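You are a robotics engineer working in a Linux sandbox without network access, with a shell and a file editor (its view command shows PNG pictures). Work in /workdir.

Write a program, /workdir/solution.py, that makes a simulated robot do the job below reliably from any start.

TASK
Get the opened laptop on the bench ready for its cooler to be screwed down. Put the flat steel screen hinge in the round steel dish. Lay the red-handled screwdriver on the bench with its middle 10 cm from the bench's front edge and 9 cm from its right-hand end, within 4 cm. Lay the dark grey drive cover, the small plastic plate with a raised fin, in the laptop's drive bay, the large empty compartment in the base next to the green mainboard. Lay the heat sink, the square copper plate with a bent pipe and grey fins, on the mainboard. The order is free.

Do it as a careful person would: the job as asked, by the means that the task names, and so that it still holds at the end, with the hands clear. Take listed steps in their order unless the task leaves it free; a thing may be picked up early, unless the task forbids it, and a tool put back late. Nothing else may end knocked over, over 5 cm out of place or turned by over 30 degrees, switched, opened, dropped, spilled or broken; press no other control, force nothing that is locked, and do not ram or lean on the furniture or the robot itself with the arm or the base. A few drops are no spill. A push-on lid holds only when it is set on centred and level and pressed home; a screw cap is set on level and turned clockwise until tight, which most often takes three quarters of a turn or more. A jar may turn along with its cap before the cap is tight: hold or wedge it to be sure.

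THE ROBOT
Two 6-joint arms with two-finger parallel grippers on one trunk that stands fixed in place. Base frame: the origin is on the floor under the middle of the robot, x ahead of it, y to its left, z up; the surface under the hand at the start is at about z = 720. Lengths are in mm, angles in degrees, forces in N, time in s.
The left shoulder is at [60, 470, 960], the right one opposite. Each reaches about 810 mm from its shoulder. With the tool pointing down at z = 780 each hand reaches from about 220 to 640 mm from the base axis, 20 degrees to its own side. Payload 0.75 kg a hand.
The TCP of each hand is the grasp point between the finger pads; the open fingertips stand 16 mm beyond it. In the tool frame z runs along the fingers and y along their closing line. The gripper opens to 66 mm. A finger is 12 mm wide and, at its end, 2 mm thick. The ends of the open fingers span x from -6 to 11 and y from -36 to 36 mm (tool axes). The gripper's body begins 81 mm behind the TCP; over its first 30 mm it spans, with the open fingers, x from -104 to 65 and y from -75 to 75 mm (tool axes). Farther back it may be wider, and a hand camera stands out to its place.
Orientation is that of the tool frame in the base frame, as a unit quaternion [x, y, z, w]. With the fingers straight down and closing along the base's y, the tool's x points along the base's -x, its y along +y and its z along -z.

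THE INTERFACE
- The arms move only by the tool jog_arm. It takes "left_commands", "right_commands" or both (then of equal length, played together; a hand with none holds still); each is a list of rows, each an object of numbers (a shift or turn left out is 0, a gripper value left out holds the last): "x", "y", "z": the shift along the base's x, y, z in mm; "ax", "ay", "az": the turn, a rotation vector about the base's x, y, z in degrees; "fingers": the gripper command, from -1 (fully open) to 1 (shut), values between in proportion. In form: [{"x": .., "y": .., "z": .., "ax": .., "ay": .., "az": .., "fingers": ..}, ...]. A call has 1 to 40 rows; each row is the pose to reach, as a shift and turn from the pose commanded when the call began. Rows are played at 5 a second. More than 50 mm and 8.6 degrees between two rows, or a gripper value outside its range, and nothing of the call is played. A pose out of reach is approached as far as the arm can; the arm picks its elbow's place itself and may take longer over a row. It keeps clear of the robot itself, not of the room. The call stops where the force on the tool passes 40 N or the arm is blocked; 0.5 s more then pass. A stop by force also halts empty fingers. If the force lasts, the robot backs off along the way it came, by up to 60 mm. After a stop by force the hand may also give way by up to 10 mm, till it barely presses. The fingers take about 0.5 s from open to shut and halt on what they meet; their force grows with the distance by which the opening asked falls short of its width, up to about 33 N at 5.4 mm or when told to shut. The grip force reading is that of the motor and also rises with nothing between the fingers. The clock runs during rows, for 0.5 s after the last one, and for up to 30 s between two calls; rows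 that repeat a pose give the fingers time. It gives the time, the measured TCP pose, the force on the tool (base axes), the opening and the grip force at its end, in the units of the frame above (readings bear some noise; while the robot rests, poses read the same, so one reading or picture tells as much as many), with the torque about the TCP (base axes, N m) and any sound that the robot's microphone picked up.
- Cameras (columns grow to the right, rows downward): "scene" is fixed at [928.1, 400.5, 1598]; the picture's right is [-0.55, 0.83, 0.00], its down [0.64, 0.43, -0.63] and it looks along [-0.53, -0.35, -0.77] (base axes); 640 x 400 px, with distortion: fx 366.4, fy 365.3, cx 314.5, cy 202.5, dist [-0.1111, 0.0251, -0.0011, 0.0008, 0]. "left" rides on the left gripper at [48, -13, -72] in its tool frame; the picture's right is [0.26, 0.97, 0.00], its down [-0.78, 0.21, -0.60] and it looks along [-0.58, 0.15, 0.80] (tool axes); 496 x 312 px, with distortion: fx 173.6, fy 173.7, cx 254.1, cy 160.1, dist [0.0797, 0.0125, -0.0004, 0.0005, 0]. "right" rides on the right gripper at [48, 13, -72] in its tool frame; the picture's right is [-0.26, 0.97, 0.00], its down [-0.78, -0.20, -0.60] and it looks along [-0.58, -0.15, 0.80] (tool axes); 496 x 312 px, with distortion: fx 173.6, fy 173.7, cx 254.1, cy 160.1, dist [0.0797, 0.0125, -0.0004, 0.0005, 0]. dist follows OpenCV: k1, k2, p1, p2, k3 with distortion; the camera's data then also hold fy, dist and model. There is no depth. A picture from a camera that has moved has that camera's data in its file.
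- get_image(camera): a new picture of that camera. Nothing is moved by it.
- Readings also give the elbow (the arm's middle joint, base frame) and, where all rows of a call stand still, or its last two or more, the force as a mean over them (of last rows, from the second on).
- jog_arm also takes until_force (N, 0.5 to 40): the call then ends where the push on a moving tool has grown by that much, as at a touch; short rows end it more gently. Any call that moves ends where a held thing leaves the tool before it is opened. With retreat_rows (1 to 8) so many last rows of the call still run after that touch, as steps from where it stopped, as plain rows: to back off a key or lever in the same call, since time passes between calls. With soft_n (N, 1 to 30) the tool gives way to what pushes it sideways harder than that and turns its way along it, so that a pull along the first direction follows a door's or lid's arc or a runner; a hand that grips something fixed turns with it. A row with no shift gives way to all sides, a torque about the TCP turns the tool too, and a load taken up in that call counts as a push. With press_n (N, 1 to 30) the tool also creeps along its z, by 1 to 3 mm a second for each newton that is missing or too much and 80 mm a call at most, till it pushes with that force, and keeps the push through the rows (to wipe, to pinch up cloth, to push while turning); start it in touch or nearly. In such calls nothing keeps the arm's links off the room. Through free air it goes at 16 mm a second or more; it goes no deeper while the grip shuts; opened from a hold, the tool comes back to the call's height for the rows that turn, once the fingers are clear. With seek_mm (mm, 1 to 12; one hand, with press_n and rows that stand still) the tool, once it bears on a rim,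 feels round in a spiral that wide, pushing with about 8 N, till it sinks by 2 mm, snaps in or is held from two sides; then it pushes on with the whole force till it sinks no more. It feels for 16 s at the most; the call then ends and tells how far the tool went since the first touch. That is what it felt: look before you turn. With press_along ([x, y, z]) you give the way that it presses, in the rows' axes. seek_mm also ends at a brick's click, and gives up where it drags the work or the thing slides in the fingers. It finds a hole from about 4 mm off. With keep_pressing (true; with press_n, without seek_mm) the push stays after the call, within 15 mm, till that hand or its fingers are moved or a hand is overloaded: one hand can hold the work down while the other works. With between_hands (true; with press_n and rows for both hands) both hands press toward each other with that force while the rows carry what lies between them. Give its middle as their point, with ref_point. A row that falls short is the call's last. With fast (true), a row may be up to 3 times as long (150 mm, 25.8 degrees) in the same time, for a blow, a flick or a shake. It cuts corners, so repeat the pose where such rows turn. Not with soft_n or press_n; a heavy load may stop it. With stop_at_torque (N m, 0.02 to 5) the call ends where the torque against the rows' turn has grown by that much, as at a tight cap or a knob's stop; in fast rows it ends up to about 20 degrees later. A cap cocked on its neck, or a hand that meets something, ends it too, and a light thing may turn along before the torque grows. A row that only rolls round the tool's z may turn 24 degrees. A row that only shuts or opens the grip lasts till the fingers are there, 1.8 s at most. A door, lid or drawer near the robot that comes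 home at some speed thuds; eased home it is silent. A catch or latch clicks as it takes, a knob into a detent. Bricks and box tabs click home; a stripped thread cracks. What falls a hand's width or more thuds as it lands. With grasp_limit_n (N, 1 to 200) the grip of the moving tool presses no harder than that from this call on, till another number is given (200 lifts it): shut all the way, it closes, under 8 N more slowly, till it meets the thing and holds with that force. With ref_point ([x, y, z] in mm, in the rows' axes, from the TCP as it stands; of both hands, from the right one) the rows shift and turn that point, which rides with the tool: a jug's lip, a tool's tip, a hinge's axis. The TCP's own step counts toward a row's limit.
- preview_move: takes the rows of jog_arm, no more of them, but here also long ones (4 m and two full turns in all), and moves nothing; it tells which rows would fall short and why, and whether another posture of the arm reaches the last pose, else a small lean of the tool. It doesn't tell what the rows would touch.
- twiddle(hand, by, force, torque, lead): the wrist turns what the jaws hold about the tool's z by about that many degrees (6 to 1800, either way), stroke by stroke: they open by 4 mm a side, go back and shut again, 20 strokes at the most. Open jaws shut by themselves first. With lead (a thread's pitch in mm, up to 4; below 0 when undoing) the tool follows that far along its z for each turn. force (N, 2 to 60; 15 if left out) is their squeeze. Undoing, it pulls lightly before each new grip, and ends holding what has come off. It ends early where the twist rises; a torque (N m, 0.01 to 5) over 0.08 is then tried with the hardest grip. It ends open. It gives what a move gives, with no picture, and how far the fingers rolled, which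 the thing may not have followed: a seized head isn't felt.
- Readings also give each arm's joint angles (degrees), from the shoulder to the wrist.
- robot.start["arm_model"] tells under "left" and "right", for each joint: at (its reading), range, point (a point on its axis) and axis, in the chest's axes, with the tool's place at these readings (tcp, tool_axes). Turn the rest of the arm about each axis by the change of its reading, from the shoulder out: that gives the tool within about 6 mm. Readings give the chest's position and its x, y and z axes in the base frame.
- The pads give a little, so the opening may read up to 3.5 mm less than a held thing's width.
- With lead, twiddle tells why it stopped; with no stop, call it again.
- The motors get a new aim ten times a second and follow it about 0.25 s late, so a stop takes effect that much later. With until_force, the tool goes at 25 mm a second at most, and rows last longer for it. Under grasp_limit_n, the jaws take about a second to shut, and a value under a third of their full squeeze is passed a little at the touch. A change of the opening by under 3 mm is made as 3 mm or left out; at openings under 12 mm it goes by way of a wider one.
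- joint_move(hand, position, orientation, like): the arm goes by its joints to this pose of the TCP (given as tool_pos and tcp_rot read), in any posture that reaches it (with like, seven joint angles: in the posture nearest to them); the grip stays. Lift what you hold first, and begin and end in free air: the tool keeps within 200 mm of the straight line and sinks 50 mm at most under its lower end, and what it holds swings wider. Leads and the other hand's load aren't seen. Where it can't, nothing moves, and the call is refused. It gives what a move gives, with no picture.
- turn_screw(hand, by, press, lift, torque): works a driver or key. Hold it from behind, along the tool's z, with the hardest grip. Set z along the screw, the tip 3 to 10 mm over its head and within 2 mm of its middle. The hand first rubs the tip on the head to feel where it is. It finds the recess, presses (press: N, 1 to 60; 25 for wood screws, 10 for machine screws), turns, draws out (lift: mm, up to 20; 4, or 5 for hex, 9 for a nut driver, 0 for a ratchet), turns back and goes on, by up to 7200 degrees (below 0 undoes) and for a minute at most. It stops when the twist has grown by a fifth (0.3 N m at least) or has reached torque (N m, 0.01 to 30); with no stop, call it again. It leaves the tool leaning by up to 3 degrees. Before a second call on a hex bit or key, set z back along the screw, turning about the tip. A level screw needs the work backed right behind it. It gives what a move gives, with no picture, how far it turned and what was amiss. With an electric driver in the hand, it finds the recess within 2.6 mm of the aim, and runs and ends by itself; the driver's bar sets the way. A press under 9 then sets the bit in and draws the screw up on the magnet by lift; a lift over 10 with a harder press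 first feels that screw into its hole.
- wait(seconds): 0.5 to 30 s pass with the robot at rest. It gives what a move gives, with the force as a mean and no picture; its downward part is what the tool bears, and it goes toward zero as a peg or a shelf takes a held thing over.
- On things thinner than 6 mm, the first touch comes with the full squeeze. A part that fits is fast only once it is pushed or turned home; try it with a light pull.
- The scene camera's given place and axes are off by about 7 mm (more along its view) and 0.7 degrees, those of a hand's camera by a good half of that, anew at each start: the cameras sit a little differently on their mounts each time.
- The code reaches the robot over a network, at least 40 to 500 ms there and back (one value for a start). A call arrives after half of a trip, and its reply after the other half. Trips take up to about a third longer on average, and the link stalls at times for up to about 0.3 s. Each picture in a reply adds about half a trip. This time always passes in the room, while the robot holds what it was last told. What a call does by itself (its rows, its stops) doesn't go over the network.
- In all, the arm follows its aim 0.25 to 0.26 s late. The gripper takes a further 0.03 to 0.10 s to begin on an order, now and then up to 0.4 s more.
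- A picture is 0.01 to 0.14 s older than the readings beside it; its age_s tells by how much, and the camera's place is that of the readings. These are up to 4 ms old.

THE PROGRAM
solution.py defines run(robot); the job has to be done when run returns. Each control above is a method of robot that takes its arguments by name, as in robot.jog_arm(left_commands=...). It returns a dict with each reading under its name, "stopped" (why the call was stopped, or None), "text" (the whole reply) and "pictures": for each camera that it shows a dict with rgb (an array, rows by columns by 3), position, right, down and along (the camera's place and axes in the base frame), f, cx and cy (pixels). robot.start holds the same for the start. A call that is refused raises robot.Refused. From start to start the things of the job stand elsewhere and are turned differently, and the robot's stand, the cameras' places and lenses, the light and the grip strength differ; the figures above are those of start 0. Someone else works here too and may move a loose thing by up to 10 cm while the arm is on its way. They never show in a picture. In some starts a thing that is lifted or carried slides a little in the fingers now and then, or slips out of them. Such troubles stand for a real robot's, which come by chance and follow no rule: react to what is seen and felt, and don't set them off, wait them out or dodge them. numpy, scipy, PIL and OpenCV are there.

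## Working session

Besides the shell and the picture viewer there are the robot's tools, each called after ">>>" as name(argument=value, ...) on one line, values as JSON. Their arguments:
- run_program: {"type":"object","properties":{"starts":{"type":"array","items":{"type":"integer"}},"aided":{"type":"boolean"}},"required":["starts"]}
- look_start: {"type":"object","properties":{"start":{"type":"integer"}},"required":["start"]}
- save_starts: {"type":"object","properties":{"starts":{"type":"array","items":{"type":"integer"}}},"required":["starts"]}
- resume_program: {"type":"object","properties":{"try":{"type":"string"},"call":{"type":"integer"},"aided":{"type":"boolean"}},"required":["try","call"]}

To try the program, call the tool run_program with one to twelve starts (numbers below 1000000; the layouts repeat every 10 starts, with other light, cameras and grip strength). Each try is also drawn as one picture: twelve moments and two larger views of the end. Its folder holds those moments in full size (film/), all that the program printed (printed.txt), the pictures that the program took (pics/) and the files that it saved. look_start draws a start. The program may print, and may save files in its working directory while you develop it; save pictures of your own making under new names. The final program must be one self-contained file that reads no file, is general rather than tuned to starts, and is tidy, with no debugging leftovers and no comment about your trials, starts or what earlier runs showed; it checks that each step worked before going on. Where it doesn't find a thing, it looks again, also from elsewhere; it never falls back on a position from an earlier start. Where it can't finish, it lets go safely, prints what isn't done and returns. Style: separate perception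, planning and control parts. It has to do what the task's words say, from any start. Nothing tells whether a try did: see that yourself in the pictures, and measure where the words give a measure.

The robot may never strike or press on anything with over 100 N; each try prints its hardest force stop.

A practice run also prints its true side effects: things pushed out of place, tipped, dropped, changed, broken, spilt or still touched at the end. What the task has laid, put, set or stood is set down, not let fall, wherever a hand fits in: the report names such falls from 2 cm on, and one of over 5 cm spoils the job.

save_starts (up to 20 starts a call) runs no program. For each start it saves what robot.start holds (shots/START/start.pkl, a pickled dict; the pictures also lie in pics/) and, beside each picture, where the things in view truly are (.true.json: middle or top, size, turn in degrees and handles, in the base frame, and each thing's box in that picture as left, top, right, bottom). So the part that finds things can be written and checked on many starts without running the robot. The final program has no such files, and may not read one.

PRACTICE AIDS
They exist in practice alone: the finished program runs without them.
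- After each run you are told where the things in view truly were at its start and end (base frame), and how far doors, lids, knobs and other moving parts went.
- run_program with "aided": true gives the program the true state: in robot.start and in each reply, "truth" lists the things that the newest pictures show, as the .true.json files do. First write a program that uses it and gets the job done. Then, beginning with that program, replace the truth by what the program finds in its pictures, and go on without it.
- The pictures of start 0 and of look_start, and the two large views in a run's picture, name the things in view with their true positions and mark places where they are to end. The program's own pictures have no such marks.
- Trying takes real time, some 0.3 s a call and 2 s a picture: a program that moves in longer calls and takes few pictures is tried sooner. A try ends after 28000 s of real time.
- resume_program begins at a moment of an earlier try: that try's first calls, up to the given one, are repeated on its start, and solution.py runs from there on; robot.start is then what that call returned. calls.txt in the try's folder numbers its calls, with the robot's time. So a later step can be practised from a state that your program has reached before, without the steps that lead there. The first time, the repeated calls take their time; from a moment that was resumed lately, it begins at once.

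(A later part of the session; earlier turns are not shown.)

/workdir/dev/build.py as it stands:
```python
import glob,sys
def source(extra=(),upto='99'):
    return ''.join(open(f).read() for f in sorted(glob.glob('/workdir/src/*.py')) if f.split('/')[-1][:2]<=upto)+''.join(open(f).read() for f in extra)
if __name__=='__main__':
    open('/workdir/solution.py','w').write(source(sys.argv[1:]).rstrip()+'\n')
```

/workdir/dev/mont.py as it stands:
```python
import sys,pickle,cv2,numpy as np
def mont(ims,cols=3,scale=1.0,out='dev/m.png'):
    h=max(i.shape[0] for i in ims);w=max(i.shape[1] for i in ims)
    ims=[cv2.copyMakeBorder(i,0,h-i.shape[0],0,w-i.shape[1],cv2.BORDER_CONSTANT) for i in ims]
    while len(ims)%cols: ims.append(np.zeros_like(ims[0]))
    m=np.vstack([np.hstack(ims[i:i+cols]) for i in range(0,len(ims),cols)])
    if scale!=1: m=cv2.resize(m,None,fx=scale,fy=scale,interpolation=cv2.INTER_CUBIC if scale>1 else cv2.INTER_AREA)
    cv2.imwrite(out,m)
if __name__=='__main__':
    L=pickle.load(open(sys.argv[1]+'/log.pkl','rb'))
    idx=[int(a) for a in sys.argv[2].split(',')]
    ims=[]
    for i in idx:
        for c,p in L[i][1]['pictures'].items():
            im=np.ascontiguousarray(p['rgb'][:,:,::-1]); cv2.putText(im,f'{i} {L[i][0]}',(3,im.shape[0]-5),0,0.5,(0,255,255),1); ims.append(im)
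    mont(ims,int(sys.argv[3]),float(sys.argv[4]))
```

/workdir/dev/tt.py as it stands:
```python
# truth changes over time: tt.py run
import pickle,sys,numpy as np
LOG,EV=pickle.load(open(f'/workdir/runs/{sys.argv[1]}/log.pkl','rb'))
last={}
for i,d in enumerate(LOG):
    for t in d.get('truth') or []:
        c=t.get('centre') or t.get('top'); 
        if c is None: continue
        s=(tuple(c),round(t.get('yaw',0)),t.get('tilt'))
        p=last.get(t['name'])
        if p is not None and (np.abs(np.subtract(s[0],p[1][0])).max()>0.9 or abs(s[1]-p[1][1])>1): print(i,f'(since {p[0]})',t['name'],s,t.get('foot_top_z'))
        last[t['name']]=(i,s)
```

```bash
cd /workdir; cat src/70_job.py; cat dev/dbg.py
```

```text
# ======================================================================================
# The job
# ======================================================================================

class Job:
    """Looks, moves one thing, and looks again, until each thing is seen at its place."""

    ATTEMPTS, ROUNDS = 6, 4
    # Views: the point in the laptop's frame, the camera's distance, the tool's yaw and its lean.
    BOARD_VIEWS = (((-30, -60), 250, 0, 0), ((-20, -50), 200, -50, 0), ((-30, -80), 180, 50, 20),
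                   ((-10, -20), 220, 20, -10), ((-50, -90), 160, -20, 10), ((0, -40), 190, -85, 10),
                   ((-40, -70), 200, 85, 10), ((-10, -60), 170, 0, 35), ((-30, -60), 230, -35, 20))
    CORNER_VIEWS = (((-150, -450), 260, -50, -10), ((-130, -470), 230, 50, -10), ((-170, -400), 280, 0, -10),
                    ((-40, -520), 330, 20, -10), ((-170, -380), 260, -90, -10), ((0, -420), 250, 90, -10))
    SIDE_VIEWS = ((0, -10), (-60, 20), (60, 20))
    SWEEP = ((-75, -110), (-20, 90), (-70, -290), (110, -290), (-70, -430), (110, -430),
             (-70, 290), (110, 290), (-70, 440), (110, 440), (-70, 590), (110, 590))

    def __init__(self, robot):
        self.link = Link(robot)
        start = robot.start
        chains = {hand: Chain(start["arm_model"][hand], start["chest position"]) for hand in HANDS}
        self.eyes = Eyes(self.link, chains)
        self.room = self.eyes.room
        self.arms = {hand: Arm(self.link, hand, self.eyes.calibration) for hand in HANDS}
        self.planners = {hand: Planner(hand, chains[hand], self.room, self.eyes.field_of_view(hand))
                         for hand in HANDS}
        dish_at_home = DishAtHome(self.room)
        self.tasks = [ScrewdriverToCorner(self.room, DishAside(self.room)), dish_at_home,
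                      HingeIntoDish(self.room, dish_at_home), SinkOntoBoard(self.room), CoverIntoBay(self.room)]
        self.undone = list(self.tasks)
        self.parked, self.moves = set(), 0

    # ---- getting about

    def park(self, *hands):
        for hand in hands:
            if hand not in self.parked:
                chain = self.arms[hand].chain
                rest = tool_down((240, chain.points[0, 1], 1000))
                self.drive(hand, chain.posture(rest)[0][0])
                self.parked.add(hand)

    def drive(self, hand, joints, plan=None):
        """Takes a hand to a posture: open, or with the thing that it holds by the plan."""
        arm = self.arms[hand]
        path = self.planners[hand].route(arm.joints, joints, arm.opening if plan else FULL_OPENING, plan)
        arm.follow(path, None if plan else FULL_OPENING)

    def go(self, hand, joints, plan=None):
        """The same, with the other hand out of its way."""
        self.park(HANDS[hand == HANDS[0]])
        self.parked.discard(hand)
        self.drive(hand, joints, plan)

    def go_to(self, hand, tool, plan=None):
        self.go(hand, self.arms[hand].chain.posture(tool)[0][0], plan)

    def look(self, hand, points, distance, **options):
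        points = np.atleast_2d(points)
        self.go(hand, self.planners[hand].view(self.arms[hand].joints, points, distance, **options))
        return self.eyes.hand_picture(hand)

    def hand_for(self, point):
        """The hand on that side; over the laptop, the one that is already at work."""
        at_work = [hand for hand in HANDS if hand not in self.parked]
        side = transform(inverse(self.room.laptop), point)[1]
        if len(at_work) == 1 and abs(side) < 170:
            return at_work[0]
        return "left" if side > 0 else "right"

    # ---- getting to know the room

    def survey(self):
        """Finds the laptop, calibrates both arms on it, and finds the bench and the loose things."""
        if not any(self.eyes.find_laptop(self.eyes.take(camera)) for camera in ("scene", *HANDS)):
            raise Trouble("the laptop is not found")
        self.park(*HANDS)
        overview = self.eyes.take("scene")
        self.eyes.align_scene(overview)
        views = {hand: self.calibrate(hand) for hand in HANDS}
        self.find_bench(views["right"])
        scene = self.eyes.scene_picture(overview)
        for thing in (DISH, SINK, COVER, SCREWDRIVER):
            for place in self.eyes.guesses(thing, scene)[:1]:
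                self.room.places[thing] = place
        seen = self.room.dish_home = self.locate(DISH)
        for first in self.eyes.guesses(DISH, scene, 1.1)[:1]:
            if 25 < apart(first, seen) < 130:
                self.room.dish_home = first

    def find_bench(self, earlier):
        pictures = []
        for point, distance, yaw, lean in self.CORNER_VIEWS:
            middle = transform(self.room.laptop, (*point, 0))
            pictures.append(self.look("right", middle, distance, yaw=yaw, lean=lean))
            if len(pictures) >= 3 and self.eyes.find_bench(pictures, earlier):
                return
        raise Trouble("the bench's corner is not found")

    def calibrate(self, hand):
        """Shows a hand's camera the mainboard from many sides, at last from over its own side."""
        self.park(hand)
        pictures, good = [self.eyes.hand_picture(hand)], 0
        for point, distance, yaw, lean in self.BOARD_VIEWS:
            middle = transform(self.room.laptop, (*point, BOARD_Z))
            pictures.append(self.look(hand, middle, distance, yaw=yaw, lean=lean))
            good += self.eyes.calibrate(pictures)
            self.planners[hand].field_of_view = self.eyes.field_of_view(hand)
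            if good == 6:
                break
        if good < 3:
            raise Trouble(f"the {hand} hand's camera does not make out the mainboard")
        aside = transform(self.room.laptop, (-70, 200 if hand == "left" else -310, 0))
        pictures.append(self.look(hand, aside, 290, yaw=0, lean=0))
        self.eyes.calibrate(pictures)
        return pictures

    def views_of(self, thing, place, scale, directions):
        """Pictures of a thing's place from those of these yaws and leans that a hand gets to."""
        hand, points, pictures = self.hand_for(place[:3, 3]), transform(place, thing.corners), []
        for yaw, lean in directions:
            with suppress(Trouble):
                pictures.append(self.look(hand, points, scale * thing.viewing, yaw=yaw, lean=lean))
        return pictures

    def look_for(self, thing, place, scale, lean):
        """Looks once for a thing that lies flat near a place."""
        for picture in self.views_of(thing, place, scale, [(None, lean)]):
            if self.room.is_on_laptop(place):
                self.eyes.follow_laptop(picture)
            return self.eyes.find(thing, picture, place[:3, 3])
        return None

    def examine(self, thing, place):
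        """Looks from several sides, widely and then closely, for a thing that may lie askew."""
        for scale, reach, strictness in ((1.4, 130, 0.8), (1.0, 45, 0.95)):
            pictures = self.views_of(thing, place, scale, self.SIDE_VIEWS)
            seen = pictures and self.eyes.askew_sighting(thing, pictures, place[:3, 3], reach, scale)
            if not (seen and seen.counts(strictness)):
                return None
            place = self.room.laid(thing, seen.place)
        is_flat = norm(transform(place, thing.corners) - transform(seen.place, thing.corners)).max() < 6
        self.room.places[thing] = place if is_flat else seen.place
        return self.room.places[thing]

    def findings(self, thing, is_in_doubt):
        """Looks for a thing in one way after another, the likeliest first."""
        sweep = [self.room.laid(thing, self.room.laptop @ pose((*point, 0))) for point in self.SWEEP]
        last = self.room.places.get(thing, sweep[0])
        if is_in_doubt:
            yield self.examine(thing, last)
        yield self.look_for(thing, last, 1.0, 10)
        yield self.look_for(thing, last, 1.1, -10)
        if not is_in_doubt and thing is not DISH:
            yield self.examine(thing, last)
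        self.room.places.pop(thing, None)
        self.park(*HANDS)
        for place in self.eyes.guesses(thing, self.eyes.scene_picture())[:2]:
            yield self.look_for(thing, place, 1.0, 10)
        for place in sorted(sweep, key=lambda place: apart(place, last)):
            yield self.look_for(thing, place, 1.2, 0)

    def locate(self, thing, is_in_doubt=False):
        for place in self.findings(thing, is_in_doubt):
            if place is not None:
                return place
        raise Trouble(f"the {thing.name} is not found")

    # ---- moving a thing

    def plan(self, task, place):
        goals = task.goals()
        plans = [planner.grasp(task.thing, place, goals, self.arms[hand].joints, task.failed_plans)
                 for hand, planner in self.planners.items()] if goals else []
        plans = [plan for plan in plans if plan.cost < Planner.BARRED]
        if not plans:
            raise Trouble(f"no hand can move the {task.thing.name}")
        return min(plans, key=lambda plan: plan.cost + 5 * (plan.hand in self.parked))

    def approach(self, task, place):
        """Brings a hand over the thing, and follows it if it has been moved meanwhile."""
        has_stayed = False
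        for _ in range(3):
            plan = self.plan(task, place)
            self.go_to(plan.hand, raised(place @ plan.reach, HOVER))
            seen = self.eyes.find(task.thing, self.eyes.hand_picture(plan.hand), place[:3, 3])
            if seen is not None and is_near(seen, place):
                return plan, seen
            if seen is None and has_stayed:
                return plan, place
            earlier, place = place, self.locate(task.thing)
            has_stayed = is_near(place, earlier)
        raise Trouble(f"the {task.thing.name} does not stay where it was seen")

    def take(self, plan, place):
        arm, tool = self.arms[plan.hand], place @ plan.reach
        # The lower finger of a rolled hand rises as it shuts, so the hand follows it down.
        dip = (plan.opening - plan.grip.width) / 2 * abs(tool[2, 1])
        arm.lower(raised(tool, dip), 14, plan.opening)
        if arm.miss(tool)[2] > dip + 10:
            raise Trouble(f"the fingers do not get round the {plan.thing.name}")
        if dip > 1.5:
            arm.move(raised(arm.tool, -dip), opening=plan.grip.width + 4)
        opening = arm.set_fingers(0)
        if opening < 1.5 or abs(opening - plan.grip.width) > 6.5:
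            raise Trouble(f"the fingers missed the {plan.thing.name}")
        plan.hold = plan.hold @ inverse(tool) @ arm.tool

    def held(self, plan):
        """The pose of the thing between the fingers."""
        return self.arms[plan.hand].tool @ inverse(plan.hold)

    def check_hold(self, plan):
        if self.arms[plan.hand].is_empty:
            raise Trouble(f"the {plan.thing.name} has slipped")

    def carry(self, plan, goal):
        """Takes the held thing to over its goal."""
        self.go_to(plan.hand, raised(goal @ plan.hold, HOVER), plan)
        self.check_hold(plan)

    def lay(self, plan, goal):
        self.arms[plan.hand].lower(goal @ plan.hold, 22)
        self.check_hold(plan)

    def deliver(self, plan):
        """Lifts the held thing and lays it at its goal, unless that is a dish that has been moved."""
        arm = self.arms[plan.hand]
        arm.move(raised(arm.tool, HOVER))
        self.carry(plan, plan.goal)
        if plan.thing in (HINGE, SCREWDRIVER):
            picture = self.eyes.hand_picture(plan.hand).without(plan.thing.bodies(self.held(plan)))
            if self.eyes.is_gone(DISH, picture):
                raise Trouble("the dish has been moved")
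        self.lay(plan, plan.goal)

    def drag(self, plan):
        arm, tool = self.arms[plan.hand], plan.goal @ plan.hold
        for _ in range(3):
            arm.move(tool, 8)
            if norm(arm.miss(tool)[:2]) < 2:
                break

    def put_back(self, plan, place):
        """Sets a thing that hangs in the air down where it came from, or else right below."""
        try:
            self.carry(plan, place)
        except Trouble:
            self.check_hold(plan)
            place = self.room.laid(plan.thing, self.held(plan))
        self.lay(plan, place)

    def let_go(self, plan, place):
        arm = self.arms[plan.hand]
        self.room.places[plan.thing] = self.room.laid(plan.thing, place)
        arm.set_fingers(max(plan.grip.loose, arm.opening + 8))
        arm.move(raised(arm.tool, HOVER))

    def break_off(self, task, plan, start):
        """Ends a move that went wrong, and notes where to look for the thing."""
        arm, place = self.arms[plan.hand], self.held(plan)
        if not arm.is_empty:
            task.failed_plans.append(plan)
            if place[2, 3] > self.room.laid(plan.thing, place)[2, 3] + 18:
                with suppress(Trouble):
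                    self.put_back(plan, start)
                place = self.held(plan)
        if arm.is_empty and plan.thing is not DISH:
            # A thing that slips lands a little way back along the hand's path.
            back = start[:3, 3] - place[:3, 3]
            task.has_fallen, place = True, shifted(place, back * min(1, 45 / (norm(back) + 1)))
        self.let_go(plan, place)

    def move_thing(self, task, place):
        plan, place = self.approach(task, place)
        self.moves += 1
        try:
            self.take(plan, place)
        except Trouble:
            task.failed_plans.append(plan)
            self.let_go(plan, place)
            raise
        try:
            (self.drag if plan.thing is DISH else self.deliver)(plan)
        except Trouble:
            self.break_off(task, plan, place)
            raise
        task.has_fallen = False
        self.let_go(plan, self.held(plan))

    # ---- the tasks

    def do(self, task):
        """Works at a task till its thing is seen at its place, laid and not fallen there."""
        for attempts_left in reversed(range(self.ATTEMPTS + 1)):
            try:
                place = self.locate(task.thing, task.is_in_doubt)
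                task.is_in_doubt = False
                if task.is_done(place) and not (task.has_fallen and attempts_left):
                    return True
                if task.preparation and not self.do(task.preparation) and DISH not in self.room.places:
                    return False
                if attempts_left:
                    self.move_thing(task, place)
            except Trouble as trouble:
                print(f"{task.thing.name}: {trouble}")
                if task.thing not in self.room.places:
                    return False
                task.is_in_doubt = task.thing is not DISH
        return False

    def work(self):
        """Goes through the tasks until a whole round has moved nothing."""
        if self.room.dish_home is None:
            self.survey()
        for _ in range(self.ROUNDS):
            moves = self.moves
            self.undone = [task for task in self.tasks if not self.do(task)]
            if self.moves == moves:
                break
        self.park(*HANDS)

    def run(self):
        for _ in range(3):
            try:
                self.work()
                break
            except Trouble as trouble:
                print(trouble)
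        undone = "; ".join(task.wording for task in self.undone)
        print(f"Not done: {undone}." if undone else "All four things are at their places.")


def run(robot):
    Job(robot).run()


# ---- dev only
import pickle, time, traceback
np.set_printoptions(suppress=True, precision=1, linewidth=200)
LOG=[]; EV=[]; TRUTH={}; JOB=[]; VERBOSE=False
TN={'hinge':'steel screen hinge','drive cover':'grey drive cover','heat sink':'copper heat sink','screwdriver':'red screwdriver','dish':'screw dish'}
class Proxy:
    def __init__(s,r): s._r=r; s.start=r.start; LOG.append(dict(r.start))
    def __getattr__(s,name):
        f=getattr(s._r,name)
        if not callable(f) or isinstance(f,type): return f
        def g(**kw):
            if JOB: LOG[-1]['state']=snapshot(JOB[0])
            rep=f(**kw); d=dict(rep); d['call']=(name,kw); LOG.append(d)
            for t in d.get('truth') or []: TRUTH[t['name']]=(len(LOG)-1,t)
            return rep
        return g
def snapshot(j):
    c=j.eyes.calibration; r=j.room
    return copy.deepcopy(dict(errors=c.errors,mounts=c.mounts,claptop=c.laptop,scene=j.eyes.scene_laptop,laptop=r.laptop,bench=r.bench,home=r.dish_home,
        places={t.name:p for t,p in r.places.items()},lead={h:a.lead for h,a in j.arms.items()},parked=j.parked,command={h:a.command for h,a in j.arms.items()},
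        readings={k:v for k,v in j.link.readings.items() if k not in ('pictures','truth','text','arm_model')}))
def restore(j,s):
    c=j.eyes.calibration; r=j.room
    c.errors,c.mounts,c.laptop,j.eyes.scene_laptop,r.laptop,r.bench=(s[k] for k in ('errors','mounts','claptop','scene','laptop','bench'))
    r.places={t:s['places'][t.name] for t in (HINGE,COVER,SINK,SCREWDRIVER,DISH) if t.name in s['places']}
    for h in HANDS: j.arms[h].lead=s['lead'][h]; j.planners[h].field_of_view=j.eyes.field_of_view(h)
    r.dish_home=s.get('home'); j.parked=s['parked']; j.link.readings=s['readings']
    for h,a in j.arms.items(): a.command=s['command'][h] if 'command' in s else a.readings+a.lead-a.sag_and_play(a.readings)[0]
def tr(thing):
    i,t=TRUTH.get(TN[thing.name],(None,None))
    if t is None: return ''
    return f" T{'' if i==len(LOG)-1 else '(old)'} {np.array(t['centre'])} y{t['yaw']+(90 if thing is HINGE else 0):.0f} t{t['tilt']} z{t['foot_top_z'][0]}"
SAID=[]
def say(*a): SAID.append(' '.join(map(str,(f'[{len(LOG)-1}]',*a))))
_print=print
def print(*a): say('PRINT',*a); _print(*a)
def fp(p): return 'None' if p is None else f'{p[:3,3]} y{yaw_of(p):.0f} t{tilt_of(p):.0f}'
def ev(kind,**k):
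    if 'picture' in k:
        p=k.pop('picture'); k.update(frame=p.frame,hand=p.hand,joints=p.joints,pic=p.index,clear=np.packbits(p.clear>0.5))
    EV.append(dict(kind=kind,call=len(LOG)-1,**k))
def wrap_method(cls,name,after):
    f=getattr(cls,name)
    def g(self,*a,**k):
        r=f(self,*a,**k); after(self,r,*a,**k); return r
    setattr(cls,name,g)
wrap_method(Job,'__init__',lambda self,r,*a: JOB.append(self))
def _hp(self,r,*a): r.index=len(LOG)-1
wrap_method(Eyes,'hand_picture',_hp); wrap_method(Eyes,'scene_picture',_hp)
LAST=[]
wrap_method(Eyes,'candidates',lambda self,r,*a: LAST.extend(r))
wrap_method(Eyes,'recheck',lambda self,r,*a: LAST.append(r))
def _cand(self,thing,picture,centre,reach,place,word):
    best=[s for s in LAST if place is not None and s.place is place][:1]; rest=sorted([s for s in LAST if place is None or apart(s.place,place)>10 or abs(yaw_of(inverse(s.place)@place))>20],key=lambda s:-s.score); LAST.clear()
    ev('cand',thing=thing.name,picture=picture,centre=centre,reach=reach,found=[(s.place,s.quality,s.share) for s in best+rest],result=place,laptop=self.room.laptop,places={t.name:p for t,p in self.room.places.items()})
    say(word,thing.name,(fp(place)+f' q{best[0].quality:.2f} s{best[0].share:.2f}') if best else 'NONE',f'next q{rest[0].quality:.2f} s{rest[0].share:.2f}' if rest else '',tr(thing))
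wrap_method(Eyes,'find',lambda self,r,thing,picture,centre,reach=130: _cand(self,thing,picture,centre,reach,r,'find'))
wrap_method(Eyes,'guesses',lambda self,r,thing,picture,*a: _cand(self,thing,picture,None,0,r[0] if r else None,'guess'))
def _askew(r,thing,pictures,centre,reach,coarse):
    for n,p in enumerate(pictures): ev('askew',thing=thing.name,picture=p,n=n+1,centre=centre,reach=reach,coarse=coarse,look=r and thing.looks.index(r.look),found=[(r.place,r.quality,r.share)] if r else [])
    say('askew',thing.name,reach,(fp(r.place)+f' q{r.quality:.2f} s{r.share:.2f} look{thing.looks.index(r.look)}') if r else 'NONE',tr(thing))
wrap_method(Eyes,'askew_sighting',lambda self,r,*a: _askew(r,*a))
def _gone(self,r,thing,picture):
    s=LAST[-1]; LAST.clear(); ev('gone',thing=thing.name,picture=picture,found=[(s.place,s.quality,s.share)]); say('gone?',r,f'q{s.quality:.2f} s{s.share:.2f} d{apart(s.place,self.room.places[thing]):.0f}',tr(thing))
wrap_method(Eyes,'is_gone',_gone)
def _fb(self,r,pictures,others):
    for p in pictures: ev('bench',picture=p,laptop=self.room.laptop)
    T={t['name']:t for t in LOG[0].get('truth') or []}
    c=self.calibration
    say('bench',len(pictures),r and fp(self.room.bench),'laptop',fp(self.room.laptop),'T',T and T['opened laptop']['centre'],[(c.mount(h)-c.given_mounts[h])[:3,3] for h in HANDS],[c.errors[h][6:9] for h in HANDS])
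wrap_method(Eyes,'find_bench',_fb)
def _cal(self,r,pictures):
    if not r: say('no board',pictures[-1].hand,len(pictures))
wrap_method(Eyes,'calibrate',_cal)
def _plan(self,r,task,place):
    z=r.hold[:3,2]; say('plan',task.thing.name,r.hand,f'w{r.grip.width}',f'cost {r.cost:.1f} lean {np.degrees(np.arcsin(-r.reach[2,0])):.0f} roll {np.degrees(np.arcsin(r.reach[2,1])):.0f} goal',fp(inverse(self.room.laptop)@r.goal))
    self.thing=task.thing; self.hand=r.hand
wrap_method(Job,'plan',_plan)
def note(self,what,plan,target):
    a=self.arms[plan.hand]; miss=a.miss(target)
    say(what,f'open {a.opening} miss {miss} f {self.link.readings[plan.hand+"_contact_force"]}'); ev(what,thing=plan.thing.name,opening=a.opening,laptop=self.room.laptop,miss=miss)
def _lower(self,r,target,careful,opening=None): say('lowered',f'open {self.opening} miss {self.miss(target)} f {self.link.readings[self.hand+"_contact_force"]}')
wrap_method(Arm,'lower',_lower)
wrap_method(Arm,'set_fingers',lambda self,r,o: say('fingers',round(o),r))
wrap_method(Job,'drag',lambda self,r,plan: note(self,'dragged',plan,plan.goal@plan.hold))
_follow=Arm.follow
def follow(self,path,*a,**k):
    q0=self.joints; l0=self.lead
    try: _follow(self,path,*a,**k)
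    finally:
        if VERBOSE: say('  f',self.hand[0],'aim',transform(self.chain.forward(path[-1]),FINGERTIP),'miss',self.miss(self.chain.forward(path[-1])),'f',self.link.readings[self.hand+'_contact_force'])
        ev('follow',hand=self.hand,q0=q0,lead=l0,path=path,q1=self.joints,force=self.link.readings[self.hand+'_contact_force'])
Arm.follow=follow
_run=run
def run(robot):
    t0=time.process_time()
    try: _run(Proxy(robot))
    except Exception: traceback.print_exc(); print(traceback.format_exc())
    finally:
        print('calls',len(LOG),'pics',sum('pictures' in d and bool(d['pictures']) for d in LOG),'cpu',round(time.process_time()-t0))
        pickle.dump((LOG,EV),open('log.pkl','wb')); open('dbg.txt','w').write('\n'.join(SAID)+'\n')
```

```bash
cd /workdir; ls runs | tail -12; ls runs/026_start141; cat runs/026_start141/dbg.txt | cut -c1-220
```

```text
023_start128
023_start129
024_start0
025_start0
026_start123
026_start124
026_start132
026_start135
026_start136
026_start137
026_start141
026_start148
calls.txt
dbg.txt
film
film.png
log.pkl
pics
printed.txt
solution.py
[41] bench 3 [ 278.4 -438.7  720. ] y-1 t0 laptop [459.9  66.7 720. ] y-1 t0 T [451.0, 70.0, 731.0] [array([ 4.4, -5.3,  5.7]), array([0.8, 6.8, 1.3])] [array([ 0.6, -0.1, -0.6]), array([-0.1,  0.5,  0.1])]
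[41] guess dish [ 390.2 -332.4  720. ] y0 t0 q0.80 s1.00 next q0.60 s1.00  T [ 383. -329.  741.] y-164 t0 z720.0
[41] guess heat sink [418.5 357.9 720. ] y101 t0 q0.82 s1.00 next q0.44 s1.00  T [407. 355. 725.] y102 t0 z719.0
[41] guess drive cover [578.6 423.3 720. ] y-108 t0 q0.71 s1.00 next q0.49 s1.00  T [567. 423. 733.] y-107 t0 z720.0
[41] guess screwdriver [ 562.8 -177.2  720. ] y-39 t0 q0.75 s0.81 next q0.63 s0.68  T [ 558. -172.  729.] y-38 t1 z719.0
[43] find dish [ 388.3 -330.7  720. ] y0 t0 q0.67 s0.91   T [ 383. -329.  741.] y-164 t0 z720.0
[43] guess dish [ 390.2 -332.4  720. ] y0 t0 q0.80 s1.00 next q0.60 s1.00  T [ 383. -329.  741.] y-164 t0 z720.0
[45] find screwdriver [ 564.7 -174.7  720. ] y-38 t0 q0.72 s1.00   T [ 558. -172.  729.] y-38 t1 z719.0
[47] find dish [ 387.9 -330.2  720. ] y0 t0 q0.73 s0.91   T [ 383. -329.  741.] y-164 t0 z720.0
[47] plan dish right w5 cost 1.5 lean 0 roll 0 goal [ -36.3 -324.1    0. ] y1 t0
[49] find dish [ 387.2 -330.6  720. ] y0 t0 q0.69 s0.83 next q0.24 s0.62  T [ 383. -329.  741.] y-164 t0 z720.0
[53] lowered open 23.0 miss [-3.3 -1.8  1.3] f [9.8, 5.7, -7.9]
[54] fingers 0 5.4
[56] dragged open 5.8 miss [-0.   0.9 -1.3] f [-8.8, -10.9, 10.8]
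[57] fingers 23 22.7
[60] find dish [ 415.  -262.1  720. ] y-0 t0 q0.71 s0.89   T [ 409. -260.  741.] y-171 t0 z720.0
[60] plan screwdriver right w18 cost 17.1 lean 0 roll 14 goal [ -74.2 -440.     0. ] y-15 t0
[62] find screwdriver [ 565.4 -176.6  720. ] y-38 t0 q0.70 s0.85   T [ 558. -172.  729.] y-38 t1 z719.0
[67] lowered open 36.4 miss [-1.3  0.   2.2] f [-21.8, -10.3, 7.5]
[69] fingers 0 16.6
[72] gone? False q0.81 s0.42 d1  T [ 409. -260.  741.] y-171 t0 z720.0
[78] lowered open 16.6 miss [1.3 0.6 2. ] f [-1.8, -0.7, 6.1]
[79] fingers 28 28.4
[82] find screwdriver [ 379.8 -371.9  720. ] y-15 t0 q0.75 s1.00   T [ 376. -369.  728.] y-14 t30 z715.0
[84] find dish [ 414.9 -260.9  720. ] y-0 t0 q0.72 s0.93   T [ 409. -260.  741.] y-171 t0 z720.0
[84] plan dish right w5 cost 1.3 lean 0 roll 0 goal [ -66.4 -360.4    0. ] y1 t0
[86] find dish [ 413.  -262.2  720. ] y-0 t0 q0.67 s0.80 next q0.38 s0.60  T [ 409. -260.  741.] y-171 t0 z720.0
[90] lowered open 23.0 miss [ 0.6 -0.3  2. ] f [2.3, 0.7, 4.8]
[91] fingers 0 5.8
[93] dragged open 5.4 miss [-0.6  1.3  1.7] f [7.7, 10.4, -2.3]
[94] fingers 23 23.4
[97] find dish [ 391.3 -283.4  720. ] y1 t0 q0.77 s0.97   T [ 384. -280.  741.] y-163 t0 z720.0
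[97] plan dish right w5 cost 1.2 lean 0 roll 0 goal [ -66.4 -360.4    0. ] y1 t0
[99] find dish [ 391.1 -282.2  720. ] y1 t0 q0.65 s0.84 next q0.26 s0.66  T [ 384. -280.  741.] y-163 t0 z720.0
[103] lowered open 23.0 miss [-0.9 -1.   0.4] f [-0.3, -2.7, 6.2]
[104] fingers 0 5.8
[106] dragged open 5.8 miss [0.3 1.2 0.5] f [6.4, 11.3, -1.5]
[107] fingers 23 22.7
[110] find dish [ 389.1 -289.3  720. ] y1 t0 q0.76 s0.92   T [ 383. -286.  741.] y-163 t0 z720.0
[112] find hinge [371.5 -56.9 735.5] y-1 t0 q0.77 s1.00 next q0.51 s0.46  T [365. -55. 739.] y0 t0 z736.0
[114] find dish [ 388.6 -289.3  720. ] y1 t0 q0.78 s0.90   T [ 383. -286.  741.] y-163 t0 z720.0
[114] plan hinge right w18.3 cost 1.6 lean 0 roll 0 goal [ -67.  -356.9   14.5] y-58 t0
[116] find hinge [370.8 -58.1 735.5] y-0 t0 q0.86 s1.00   T [365. -55. 739.] y0 t0 z736.0
[120] lowered open 36.7 miss [-0.7 -1.6 -1. ] f [-3.4, -3.7, 4.4]
[121] fingers 0 16.9
[124] gone? False q0.84 s0.51 d2  T [ 383. -286.  741.] y-163 t0 z720.0
[131] lowered open 16.9 miss [0.9 0.6 1. ] f [-5.9, -2.7, 5.8]
[132] fingers 36 36.0
[135] find hinge [ 390.6 -289.5  734.5] y-57 t0 q0.59 s1.00 next q0.90 s0.08  T [ 387. -288.  737.] y-56 t0 z734.0
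[138] find heat sink [421.5 354.9 720. ] y102 t0 q0.85 s1.00   T [407. 355. 725.] y102 t0 z719.0
[138] plan heat sink left w28 cost 3.7 lean 8 roll 0 goal [-22.6 -65.5  15.5] y48 t0
[140] find heat sink [421.9 355.2 720. ] y103 t0 q0.73 s0.76 next q0.41 s0.34  T [407. 355. 725.] y102 t0 z719.0
[144] lowered open 46.1 miss [ 0.3 -1.1  1.8] f [-8.3, 0.6, 4.6]
[145] fingers 0 27.4
[153] lowered open 27.4 miss [0.7 0.8 1.8] f [-8.4, 8.4, 5.6]
[154] fingers 46 46.4
[157] find heat sink [438.   -0.9 735.5] y47 t0 q0.80 s1.00   T [428.   2. 742.] y47 t1 z735.0
[159] find drive cover [580.4 419.8 720. ] y-107 t0 q0.92 s0.99   T [567. 423. 733.] y-107 t0 z720.0
[159] plan drive cover left w8.5 cost 24.5 lean 0 roll 0 goal [-12.  94.   3.] y-90 t0
[161] find drive cover [580.3 419.9 720. ] y-108 t0 q0.87 s1.00   T [567. 423. 733.] y-107 t0 z720.0
[165] lowered open 27.0 miss [ 0.3 -0.4  1.2] f [4.0, 0.0, 5.5]
[166] fingers 0 5.8
[173] lowered open 5.8 miss [-0.3  0.1  0.8] f [-3.1, 2.0, 5.4]
[174] fingers 26 26.6
[177] find drive cover [450.6 160.5 723. ] y-91 t0 q0.80 s1.00   T [440. 163. 735.] y-91 t0 z722.0
[180] find screwdriver [ 379.6 -371.9  720. ] y-15 t0 q0.60 s1.00 next q0.44 s1.00  T [ 376. -369.  728.] y-14 t30 z715.0
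[182] find dish [ 388.7 -288.8  720. ] y1 t0 q0.77 s0.92   T [ 383. -286.  741.] y-163 t0 z720.0
[184] find hinge [ 391.5 -290.   734.5] y-57 t0 q0.72 s1.00   T [ 387. -288.  737.] y-56 t0 z734.0
[186] find heat sink [437.6   1.4 735.5] y47 t0 q0.86 s0.95   T [428.   2. 742.] y47 t1 z735.0
[188] find drive cover [448.9 158.6 723. ] y-91 t0 q0.86 s1.00   T [440. 163. 735.] y-91 t0 z722.0
[189] PRINT All four things are at their places.
[189] PRINT calls 190 pics 51 cpu 73
```

```bash
cd /workdir; cat runs/026_start123/dbg.txt | cut -c1-220 | grep -n -i "hinge\|PRINT" ; cd dev; python3 tt.py 026_start123 | tail -20
```

```text
23:[84] find hinge [415.9 -57.2 735.5] y-0 t0 q0.77 s1.00 next q0.47 s0.64  T [415. -55. 739.] y0 t0 z736.0
25:[86] plan hinge right w18.3 cost 0.9 lean 0 roll 0 goal [ -37.  -283.2   14.5] y-30 t0
26:[88] find hinge [415.4 -57.2 735.5] y-0 t0 q0.84 s1.00   T [415. -55. 739.] y0 t0 z736.0
32:[106] find hinge [ 464.5 -215.7  734.5] y-31 t0 q0.69 s1.00   T [ 466. -213.  737.] y-30 t0 z734.0
62:[186] find hinge [ 464.1 -216.1  734.5] y-30 t0 q0.71 s1.00   T [ 466. -213.  737.] y-30 t0 z734.0
66:[193] PRINT All four things are at their places.
67:[193] PRINT calls 194 pics 63 cpu 88
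119 (since 118) copper heat sink ((424.0, 215.0, 795.0), -29, 13) [774.0, 816.0]
120 (since 119) copper heat sink ((476.0, 3.0, 789.0), 47, 1) [782.0, 796.0]
121 (since 120) copper heat sink ((479.0, 0.0, 765.0), 47, 0) [759.0, 772.0]
122 (since 121) copper heat sink ((481.0, 1.0, 763.0), 47, 0) [756.0, 769.0]
123 (since 122) copper heat sink ((476.0, 4.0, 756.0), 46, 1) [749.0, 763.0]
124 (since 123) copper heat sink ((476.0, 4.0, 751.0), 47, 1) [744.0, 758.0]
125 (since 124) copper heat sink ((477.0, 1.0, 745.0), 47, 1) [738.0, 752.0]
126 (since 125) copper heat sink ((477.0, 4.0, 743.0), 47, 1) [736.0, 750.0]
127 (since 126) copper heat sink ((477.0, 4.0, 742.0), 47, 1) [735.0, 749.0]
166 (since 165) grey drive cover ((610.0, 318.0, 734.0), 52, 0) [721.0, 747.0]
167 (since 166) grey drive cover ((610.0, 317.0, 780.0), 52, 0) [767.0, 793.0]
168 (since 167) grey drive cover ((482.0, 169.0, 795.0), 89, 5) [779.0, 811.0]
169 (since 168) grey drive cover ((482.0, 168.0, 770.0), 89, 5) [754.0, 786.0]
170 (since 169) grey drive cover ((482.0, 170.0, 767.0), 90, 6) [751.0, 784.0]
171 (since 170) grey drive cover ((480.0, 172.0, 762.0), 90, 6) [746.0, 779.0]
172 (since 171) grey drive cover ((482.0, 170.0, 758.0), 89, 6) [742.0, 775.0]
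173 (since 172) grey drive cover ((480.0, 171.0, 749.0), 89, 6) [733.0, 766.0]
174 (since 173) grey drive cover ((479.0, 172.0, 746.0), 89, 7) [730.0, 763.0]
175 (since 174) grey drive cover ((479.0, 173.0, 742.0), 89, 7) [725.0, 759.0]
176 (since 175) grey drive cover ((479.0, 173.0, 735.0), 89, 0) [722.0, 748.0]
```

```bash
cd /workdir; sed -n 28,70p runs/026_start123/dbg.txt | cut -c1-200; echo; grep -n "askew\|NONE\|PRINT" runs/026_start148/dbg.txt | cut -c1-200
```

```text
[93] fingers 0 17.1
[96] gone? False q0.82 s0.51 d1  T [ 464. -213.  741.] y-158 t0 z720.0
[102] lowered open 17.1 miss [ 0.1 -0.5 -0.4] f [-1.4, -1.2, 4.9]
[103] fingers 36 36.0
[106] find hinge [ 464.5 -215.7  734.5] y-31 t0 q0.69 s1.00   T [ 466. -213.  737.] y-30 t0 z734.0
[109] find heat sink [440.3 358.2 720. ] y-87 t0 q0.81 s0.91   T [438. 363. 725.] y-87 t0 z719.0
[109] plan heat sink left w28 cost 9.1 lean 16 roll 0 goal [-22.6 -65.5  15.5] y48 t0
[112] find heat sink [437.8 358.5 720. ] y-86 t0 q0.76 s0.72 next q0.76 s0.40  T [438. 363. 725.] y-87 t0 z719.0
[116] lowered open 46.0 miss [-0.9  0.3  1.2] f [11.7, -5.3, -5.9]
[117] fingers 0 27.3
[126] lowered open 27.3 miss [-0.7  1.3  1.5] f [-14.0, 13.2, 3.9]
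[127] fingers 46 46.3
[130] find heat sink [481.    0.2 735.5] y49 t0 q0.79 s0.91   T [477.   4. 742.] y47 t1 z735.0
[132] find drive cover NONE next q0.24 s0.47  T [609. 319. 733.] y52 t0 z720.0
[134] find drive cover NONE next q0.29 s0.43  T [609. 319. 733.] y52 t0 z720.0
[140] askew drive cover 130 [ 543.  -131.2  725.8] y179 t25 q0.40 s0.85 look0  T [609. 319. 733.] y52 t0 z720.0
[142] guess drive cover NONE next q0.48 s0.68  T [609. 319. 733.] y52 t0 z720.0
[144] find drive cover NONE next q0.21 s0.53  T [609. 319. 733.] y52 t0 z720.0
[146] find drive cover NONE next q0.14 s0.81  T [609. 319. 733.] y52 t0 z720.0
[148] find drive cover NONE next q0.82 s0.48  T [609. 319. 733.] y52 t0 z720.0
[150] find drive cover NONE next q0.42 s0.32  T [609. 319. 733.] y52 t0 z720.0
[152] find drive cover NONE next q0.00 s0.00  T [609. 319. 733.] y52 t0 z720.0
[154] find drive cover NONE   T [609. 319. 733.] y52 t0 z720.0
[157] find drive cover NONE next q0.56 s0.17  T [609. 319. 733.] y52 t0 z720.0
[159] find drive cover [610.  315.7 720. ] y52 t0 q0.85 s0.72 next q0.74 s0.70  T [609. 319. 733.] y52 t0 z720.0
[159] plan drive cover left w8.5 cost 33.4 lean 8 roll -5 goal [-24. 102.   3.] y90 t0
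[161] find drive cover [610.6 315.7 720. ] y52 t0 q0.89 s0.95   T [609. 319. 733.] y52 t0 z720.0
[165] lowered open 26.9 miss [-0.1 -1.3  2. ] f [10.4, -4.6, 3.4]
[166] fingers 0 5.7
[175] lowered open 5.7 miss [-1.3  0.8  1.3] f [-15.5, 11.4, 4.3]
[176] fingers 26 26.7
[179] find drive cover [479.1 169.4 723. ] y88 t0 q0.80 s1.00   T [479. 173. 735.] y89 t0 z722.0
[182] find screwdriver [ 430.2 -344.2  720. ] y166 t0 q0.79 s1.00   T [ 433. -341.  728.] y166 t30 z715.0
[184] find dish [ 463.8 -216.5  720. ] y0 t0 q0.72 s0.91   T [ 464. -213.  741.] y-158 t0 z720.0
[186] find hinge [ 464.1 -216.1  734.5] y-30 t0 q0.71 s1.00   T [ 466. -213.  737.] y-30 t0 z734.0
[188] find heat sink [480.1   2.6 735.5] y48 t0 q0.80 s0.99   T [477.   4. 742.] y47 t1 z735.0
[190] find drive cover NONE next q0.46 s1.00  T [479. 173. 735.] y89 t0 z722.0
[192] find drive cover [480.6 169.6 723. ] y88 t0 q0.73 s1.00   T [479. 173. 735.] y89 t0 z722.0
[193] PRINT All four things are at their places.
[193] PRINT calls 194 pics 63 cpu 88

4:[41] guess dish NONE next q0.30 s0.88  T [ 377. -192.  741.] y-93 t0 z720.0
6:[41] guess drive cover NONE next q0.79 s0.07  T [469. 505. 733.] y-148 t0 z720.0
7:[41] guess screwdriver NONE next q0.86 s0.21  T [ 538. -124.  729.] y-38 t1 z719.0
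8:[43] find dish NONE next q0.20 s0.66  T [ 377. -192.  741.] y-93 t0 z720.0
9:[45] find dish NONE next q0.25 s0.82  T [ 377. -192.  741.] y-93 t0 z720.0
10:[47] guess dish NONE next q0.23 s0.81  T [ 377. -192.  741.] y-93 t0 z720.0
11:[49] find dish NONE next q0.20 s0.59  T [ 377. -192.  741.] y-93 t0 z720.0
13:[51] guess dish NONE next q0.26 s0.71  T [ 377. -192.  741.] y-93 t0 z720.0
14:[53] find screwdriver NONE next q0.97 s0.22  T [ 538. -124.  729.] y-38 t1 z719.0
44:[135] find drive cover NONE next q0.45 s0.09  T [469. 505. 733.] y-148 t0 z720.0
45:[137] find drive cover NONE next q0.41 s0.45  T [469. 505. 733.] y-148 t0 z720.0
46:[144] askew drive cover 130 [378.4 112.7 737.8] y-94 t29 q0.20 s0.81 look0  T [469. 505. 733.] y-148 t0 z720.0
47:[146] guess drive cover NONE next q0.85 s0.07  T [469. 505. 733.] y-148 t0 z720.0
48:[148] find drive cover NONE next q0.10 s1.00  T [469. 505. 733.] y-148 t0 z720.0
49:[150] find drive cover NONE next q0.19 s0.23  T [469. 505. 733.] y-148 t0 z720.0
50:[152] find drive cover NONE next q0.44 s0.54  T [469. 505. 733.] y-148 t0 z720.0
51:[154] find drive cover NONE next q0.35 s0.39  T [469. 505. 733.] y-148 t0 z720.0
52:[156] find drive cover NONE next q0.47 s0.11  T [469. 505. 733.] y-148 t0 z720.0
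53:[158] find drive cover NONE next q0.37 s1.00  T [469. 505. 733.] y-148 t0 z720.0
56:[163] find drive cover NONE next q0.93 s0.48  T [460. 444. 733.] y-151 t0 z720.0
70:[197] PRINT All four things are at their places.
71:[197] PRINT calls 198 pics 64 cpu 88
```

```bash
cd /workdir; cat dev/x4.py; cat dev/x5.py; cat dev/ed.py; cat runs/026_start123/printed.txt
```

```text
# drop test: the first carry of each thing is let fall somewhere on its way
DROPS={}; RNG=np.random.default_rng(); CUT=[None]; NDROP=1; WHICH=None
_carry=Job.carry; _send=Arm.send; _call=Link.call
def carry(self,plan,goal):
    DROPS[plan.thing]=DROPS.get(plan.thing,0)+1
    if DROPS[plan.thing]>NDROP or (WHICH and plan.thing.name not in WHICH): return _carry(self,plan,goal)
    arm=self.arms[plan.hand]; path=self.planners[plan.hand].route(arm.joints,arm.chain.posture(raised(goal@plan.hold,HOVER))[0][0],arm.opening,plan)
    at=arm.chain.forward(path)[:,:3,3]; s=np.cumsum(np.r_[0,norm(np.diff(at,axis=0))]); k=max(int(np.searchsorted(s,RNG.uniform(0.15,0.9)*s[-1])),1)
    if k>18: arm.follow(path[:k-10]); path=path[k-10:]; k=10
    CUT[0]=(min(k+1,len(path)-1),1-2*(arm.opening+14)/66); arm.follow(path[:k+4]); arm.send([arm.command]*3,0)
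    say('DROP',plan.thing.name,arm.opening); raise Trouble('dropped on purpose')
def call(self,name,**k):
    if CUT[0] and name=='jog_arm':
        for r in list(k.values())[0][CUT[0][0]:]: r['fingers']=CUT[0][1]
        CUT[0]=None
    return _call(self,name,**k)
Job.carry=carry; Link.call=call; Job.ATTEMPTS=4; Job.ROUNDS=1
NDROP=3; Job.ATTEMPTS=7
_init=Job.__init__
def _i5(self,r):
    _init(self,r); self.tasks=[t for t in self.tasks if t.thing in (HINGE,COVER)]
Job.__init__=_i5
def sub(p,*pairs):
    p=p if '/' in p else '/workdir/src/'+p+'.py'; s=open(p).read()
    for a,b in zip(pairs[::2],pairs[1::2]):
        assert s.count(a)==1,(p,a,s.count(a)); s=s.replace(a,b)
    open(p,'w').write(s)
def between(p,a,b,new):
    """replaces from the start of a up to the start of b (None: the end)"""
    p=p if '/' in p else '/workdir/src/'+p+'.py'; s=open(p).read()
    assert s.count(a)==1,(p,a,s.count(a)); i=s.index(a); j=len(s) if b is None else s.index(b,i+1)
    open(p,'w').write(s[:i]+new+s[j:])
All four things are at their places.
calls 194 pics 63 cpu 88
```

```bash
cd /workdir; cat dev/lib.py | head -60; ls runs | wc -l; ls runs/*/log.pkl | wc -l; du -sh runs; df -h /workdir | tail -1
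```

```text
import os
os.environ.setdefault('OMP_NUM_THREADS','1'); os.environ.setdefault('OPENBLAS_NUM_THREADS','1')
import pickle,time,json,glob,sys
from build import source
open(f'/tmp/_sol{os.getpid()}.py','w').write(source()); os.system(f'cp /tmp/_sol{os.getpid()}.py /workdir/dev/.s{os.getpid()}; mv /workdir/dev/.s{os.getpid()} /workdir/dev/_sol.py; rm /tmp/_sol{os.getpid()}.py')
from _sol import *
from mont import mont
cv2.setNumThreads(1)
np.set_printoptions(suppress=True,linewidth=200,precision=2)
def load(run): return pickle.load(open(f'/workdir/runs/{run}/log.pkl','rb'))
def u8(a): return np.ascontiguousarray(np.clip(a,0,255).astype(np.uint8)[:,:,::-1])
THINGS={t.name:t for t in (HINGE,COVER,SINK,SCREWDRIVER,DISH)}
TN={'hinge':'steel screen hinge','drive cover':'grey drive cover','heat sink':'copper heat sink','screwdriver':'red screwdriver','dish':'screw dish'}
def evpic(LOG,e):
    d=LOG[e['pic']]['pictures']; p=Picture(list(d.values())[0],e['hand'],e['joints']); p.frame=e['frame']
    p.clear=np.unpackbits(e['clear'])[:p.clear.size].reshape(p.clear.shape).astype(np.float32); p.index=e['pic']; return p
def truth_at(LOG,i,name):
    for t in LOG[i].get('truth') or []:
        if t['name']==TN.get(name,name): return t
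def overlay(p,items,label='',k=1):
    im=cv2.resize(u8(p.rgb),None,fx=k,fy=k,interpolation=cv2.INTER_CUBIC)
    for (th,place),col in zip(items,[(0,255,255),(255,0,255),(255,255,0),(0,0,255)]*3):
        o=Outline(th,transform(inverse(place),p.frame[:3,3]),4)
        for u in p.project(transform(place,o.points)):
            if np.abs(u).max()<3000: cv2.circle(im,tuple(((u+0.5)*k-0.5).round().astype(int).tolist()),1 if k>1 else 0,col,-1)
    cv2.putText(im,f'{p.index} {label}',(3,im.shape[0]-6),0,0.55,(0,255,255),2); return im
class FakeLink(Link):
    def __init__(s,LOG): s.LOG=LOG; s.start=s.readings=LOG[0]; s.i=0
    def at(s,i):
        s.i=i; s.readings=[d for d in s.LOG[:i+1] if 'left_tool_pos' in d][-1]
    def call(s,name,**k): return s.LOG[s.i]
def eyes_at(LOG,i):
    """Eyes with the state logged after call i"""
    link=FakeLink(LOG); st=LOG[0]
    E=Eyes(link,{h:Chain(st['arm_model'][h],st['chest position']) for h in HANDS}); set_state(E,LOG,i)
    def pic(i):
        link.at(i); cam=LOG[i]['call'][1]['camera']; p=E.scene_picture() if cam=='scene' else E.hand_picture(cam); p.index=i; return p
    return E,pic
def set_state(E,LOG,i):
    s=next(LOG[k]['state'] for k in list(range(i,len(LOG)))+list(range(i,0,-1)) if 'state' in LOG[k]); c=E.calibration; r=E.room
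    c.errors,c.mounts,c.laptop,E.scene_laptop,r.laptop,r.bench=(s[k] for k in ('errors','mounts','claptop','scene','laptop','bench'))
    r.places={THINGS[n]:p for n,p in s['places'].items()}
def stage(o):
    E=Eyes.__new__(Eyes); E.room=r=Room(o['laptop']); r.bench=o['bench']
    r.places[DISH]=o['T']['dish'][0]
    for n,(p,z,t) in o['T'].items():
        q=r.laid(THINGS[n],p)
        if abs(q[2,3]-z)<8: r.places[THINGS[n]]=q
    p=Picture(o['data'],o['hand']); p.frame=o['frame']; p.index=o['i']; E.hide_fingers(p,o['tool'],o['opening']); p.hide(LAPTOP_LID.on(r.laptop).corners,0)
    if o['opening']<60:
        for n,(q,z,t) in o['T'].items():
            if THINGS[n] not in r.places:
                for part in THINGS[n].parts: p.hide(transform(levelled(q,z),part.corners),5)
    return E,p
def gname(r,pl,th):
    return {0:'bench',3:'bay',14.5:'dish',15.5:'board'}[pl[2,3]-720]
57
54
2.5G	runs
/dev/vda        252G  4.5G   77G   6% /
```

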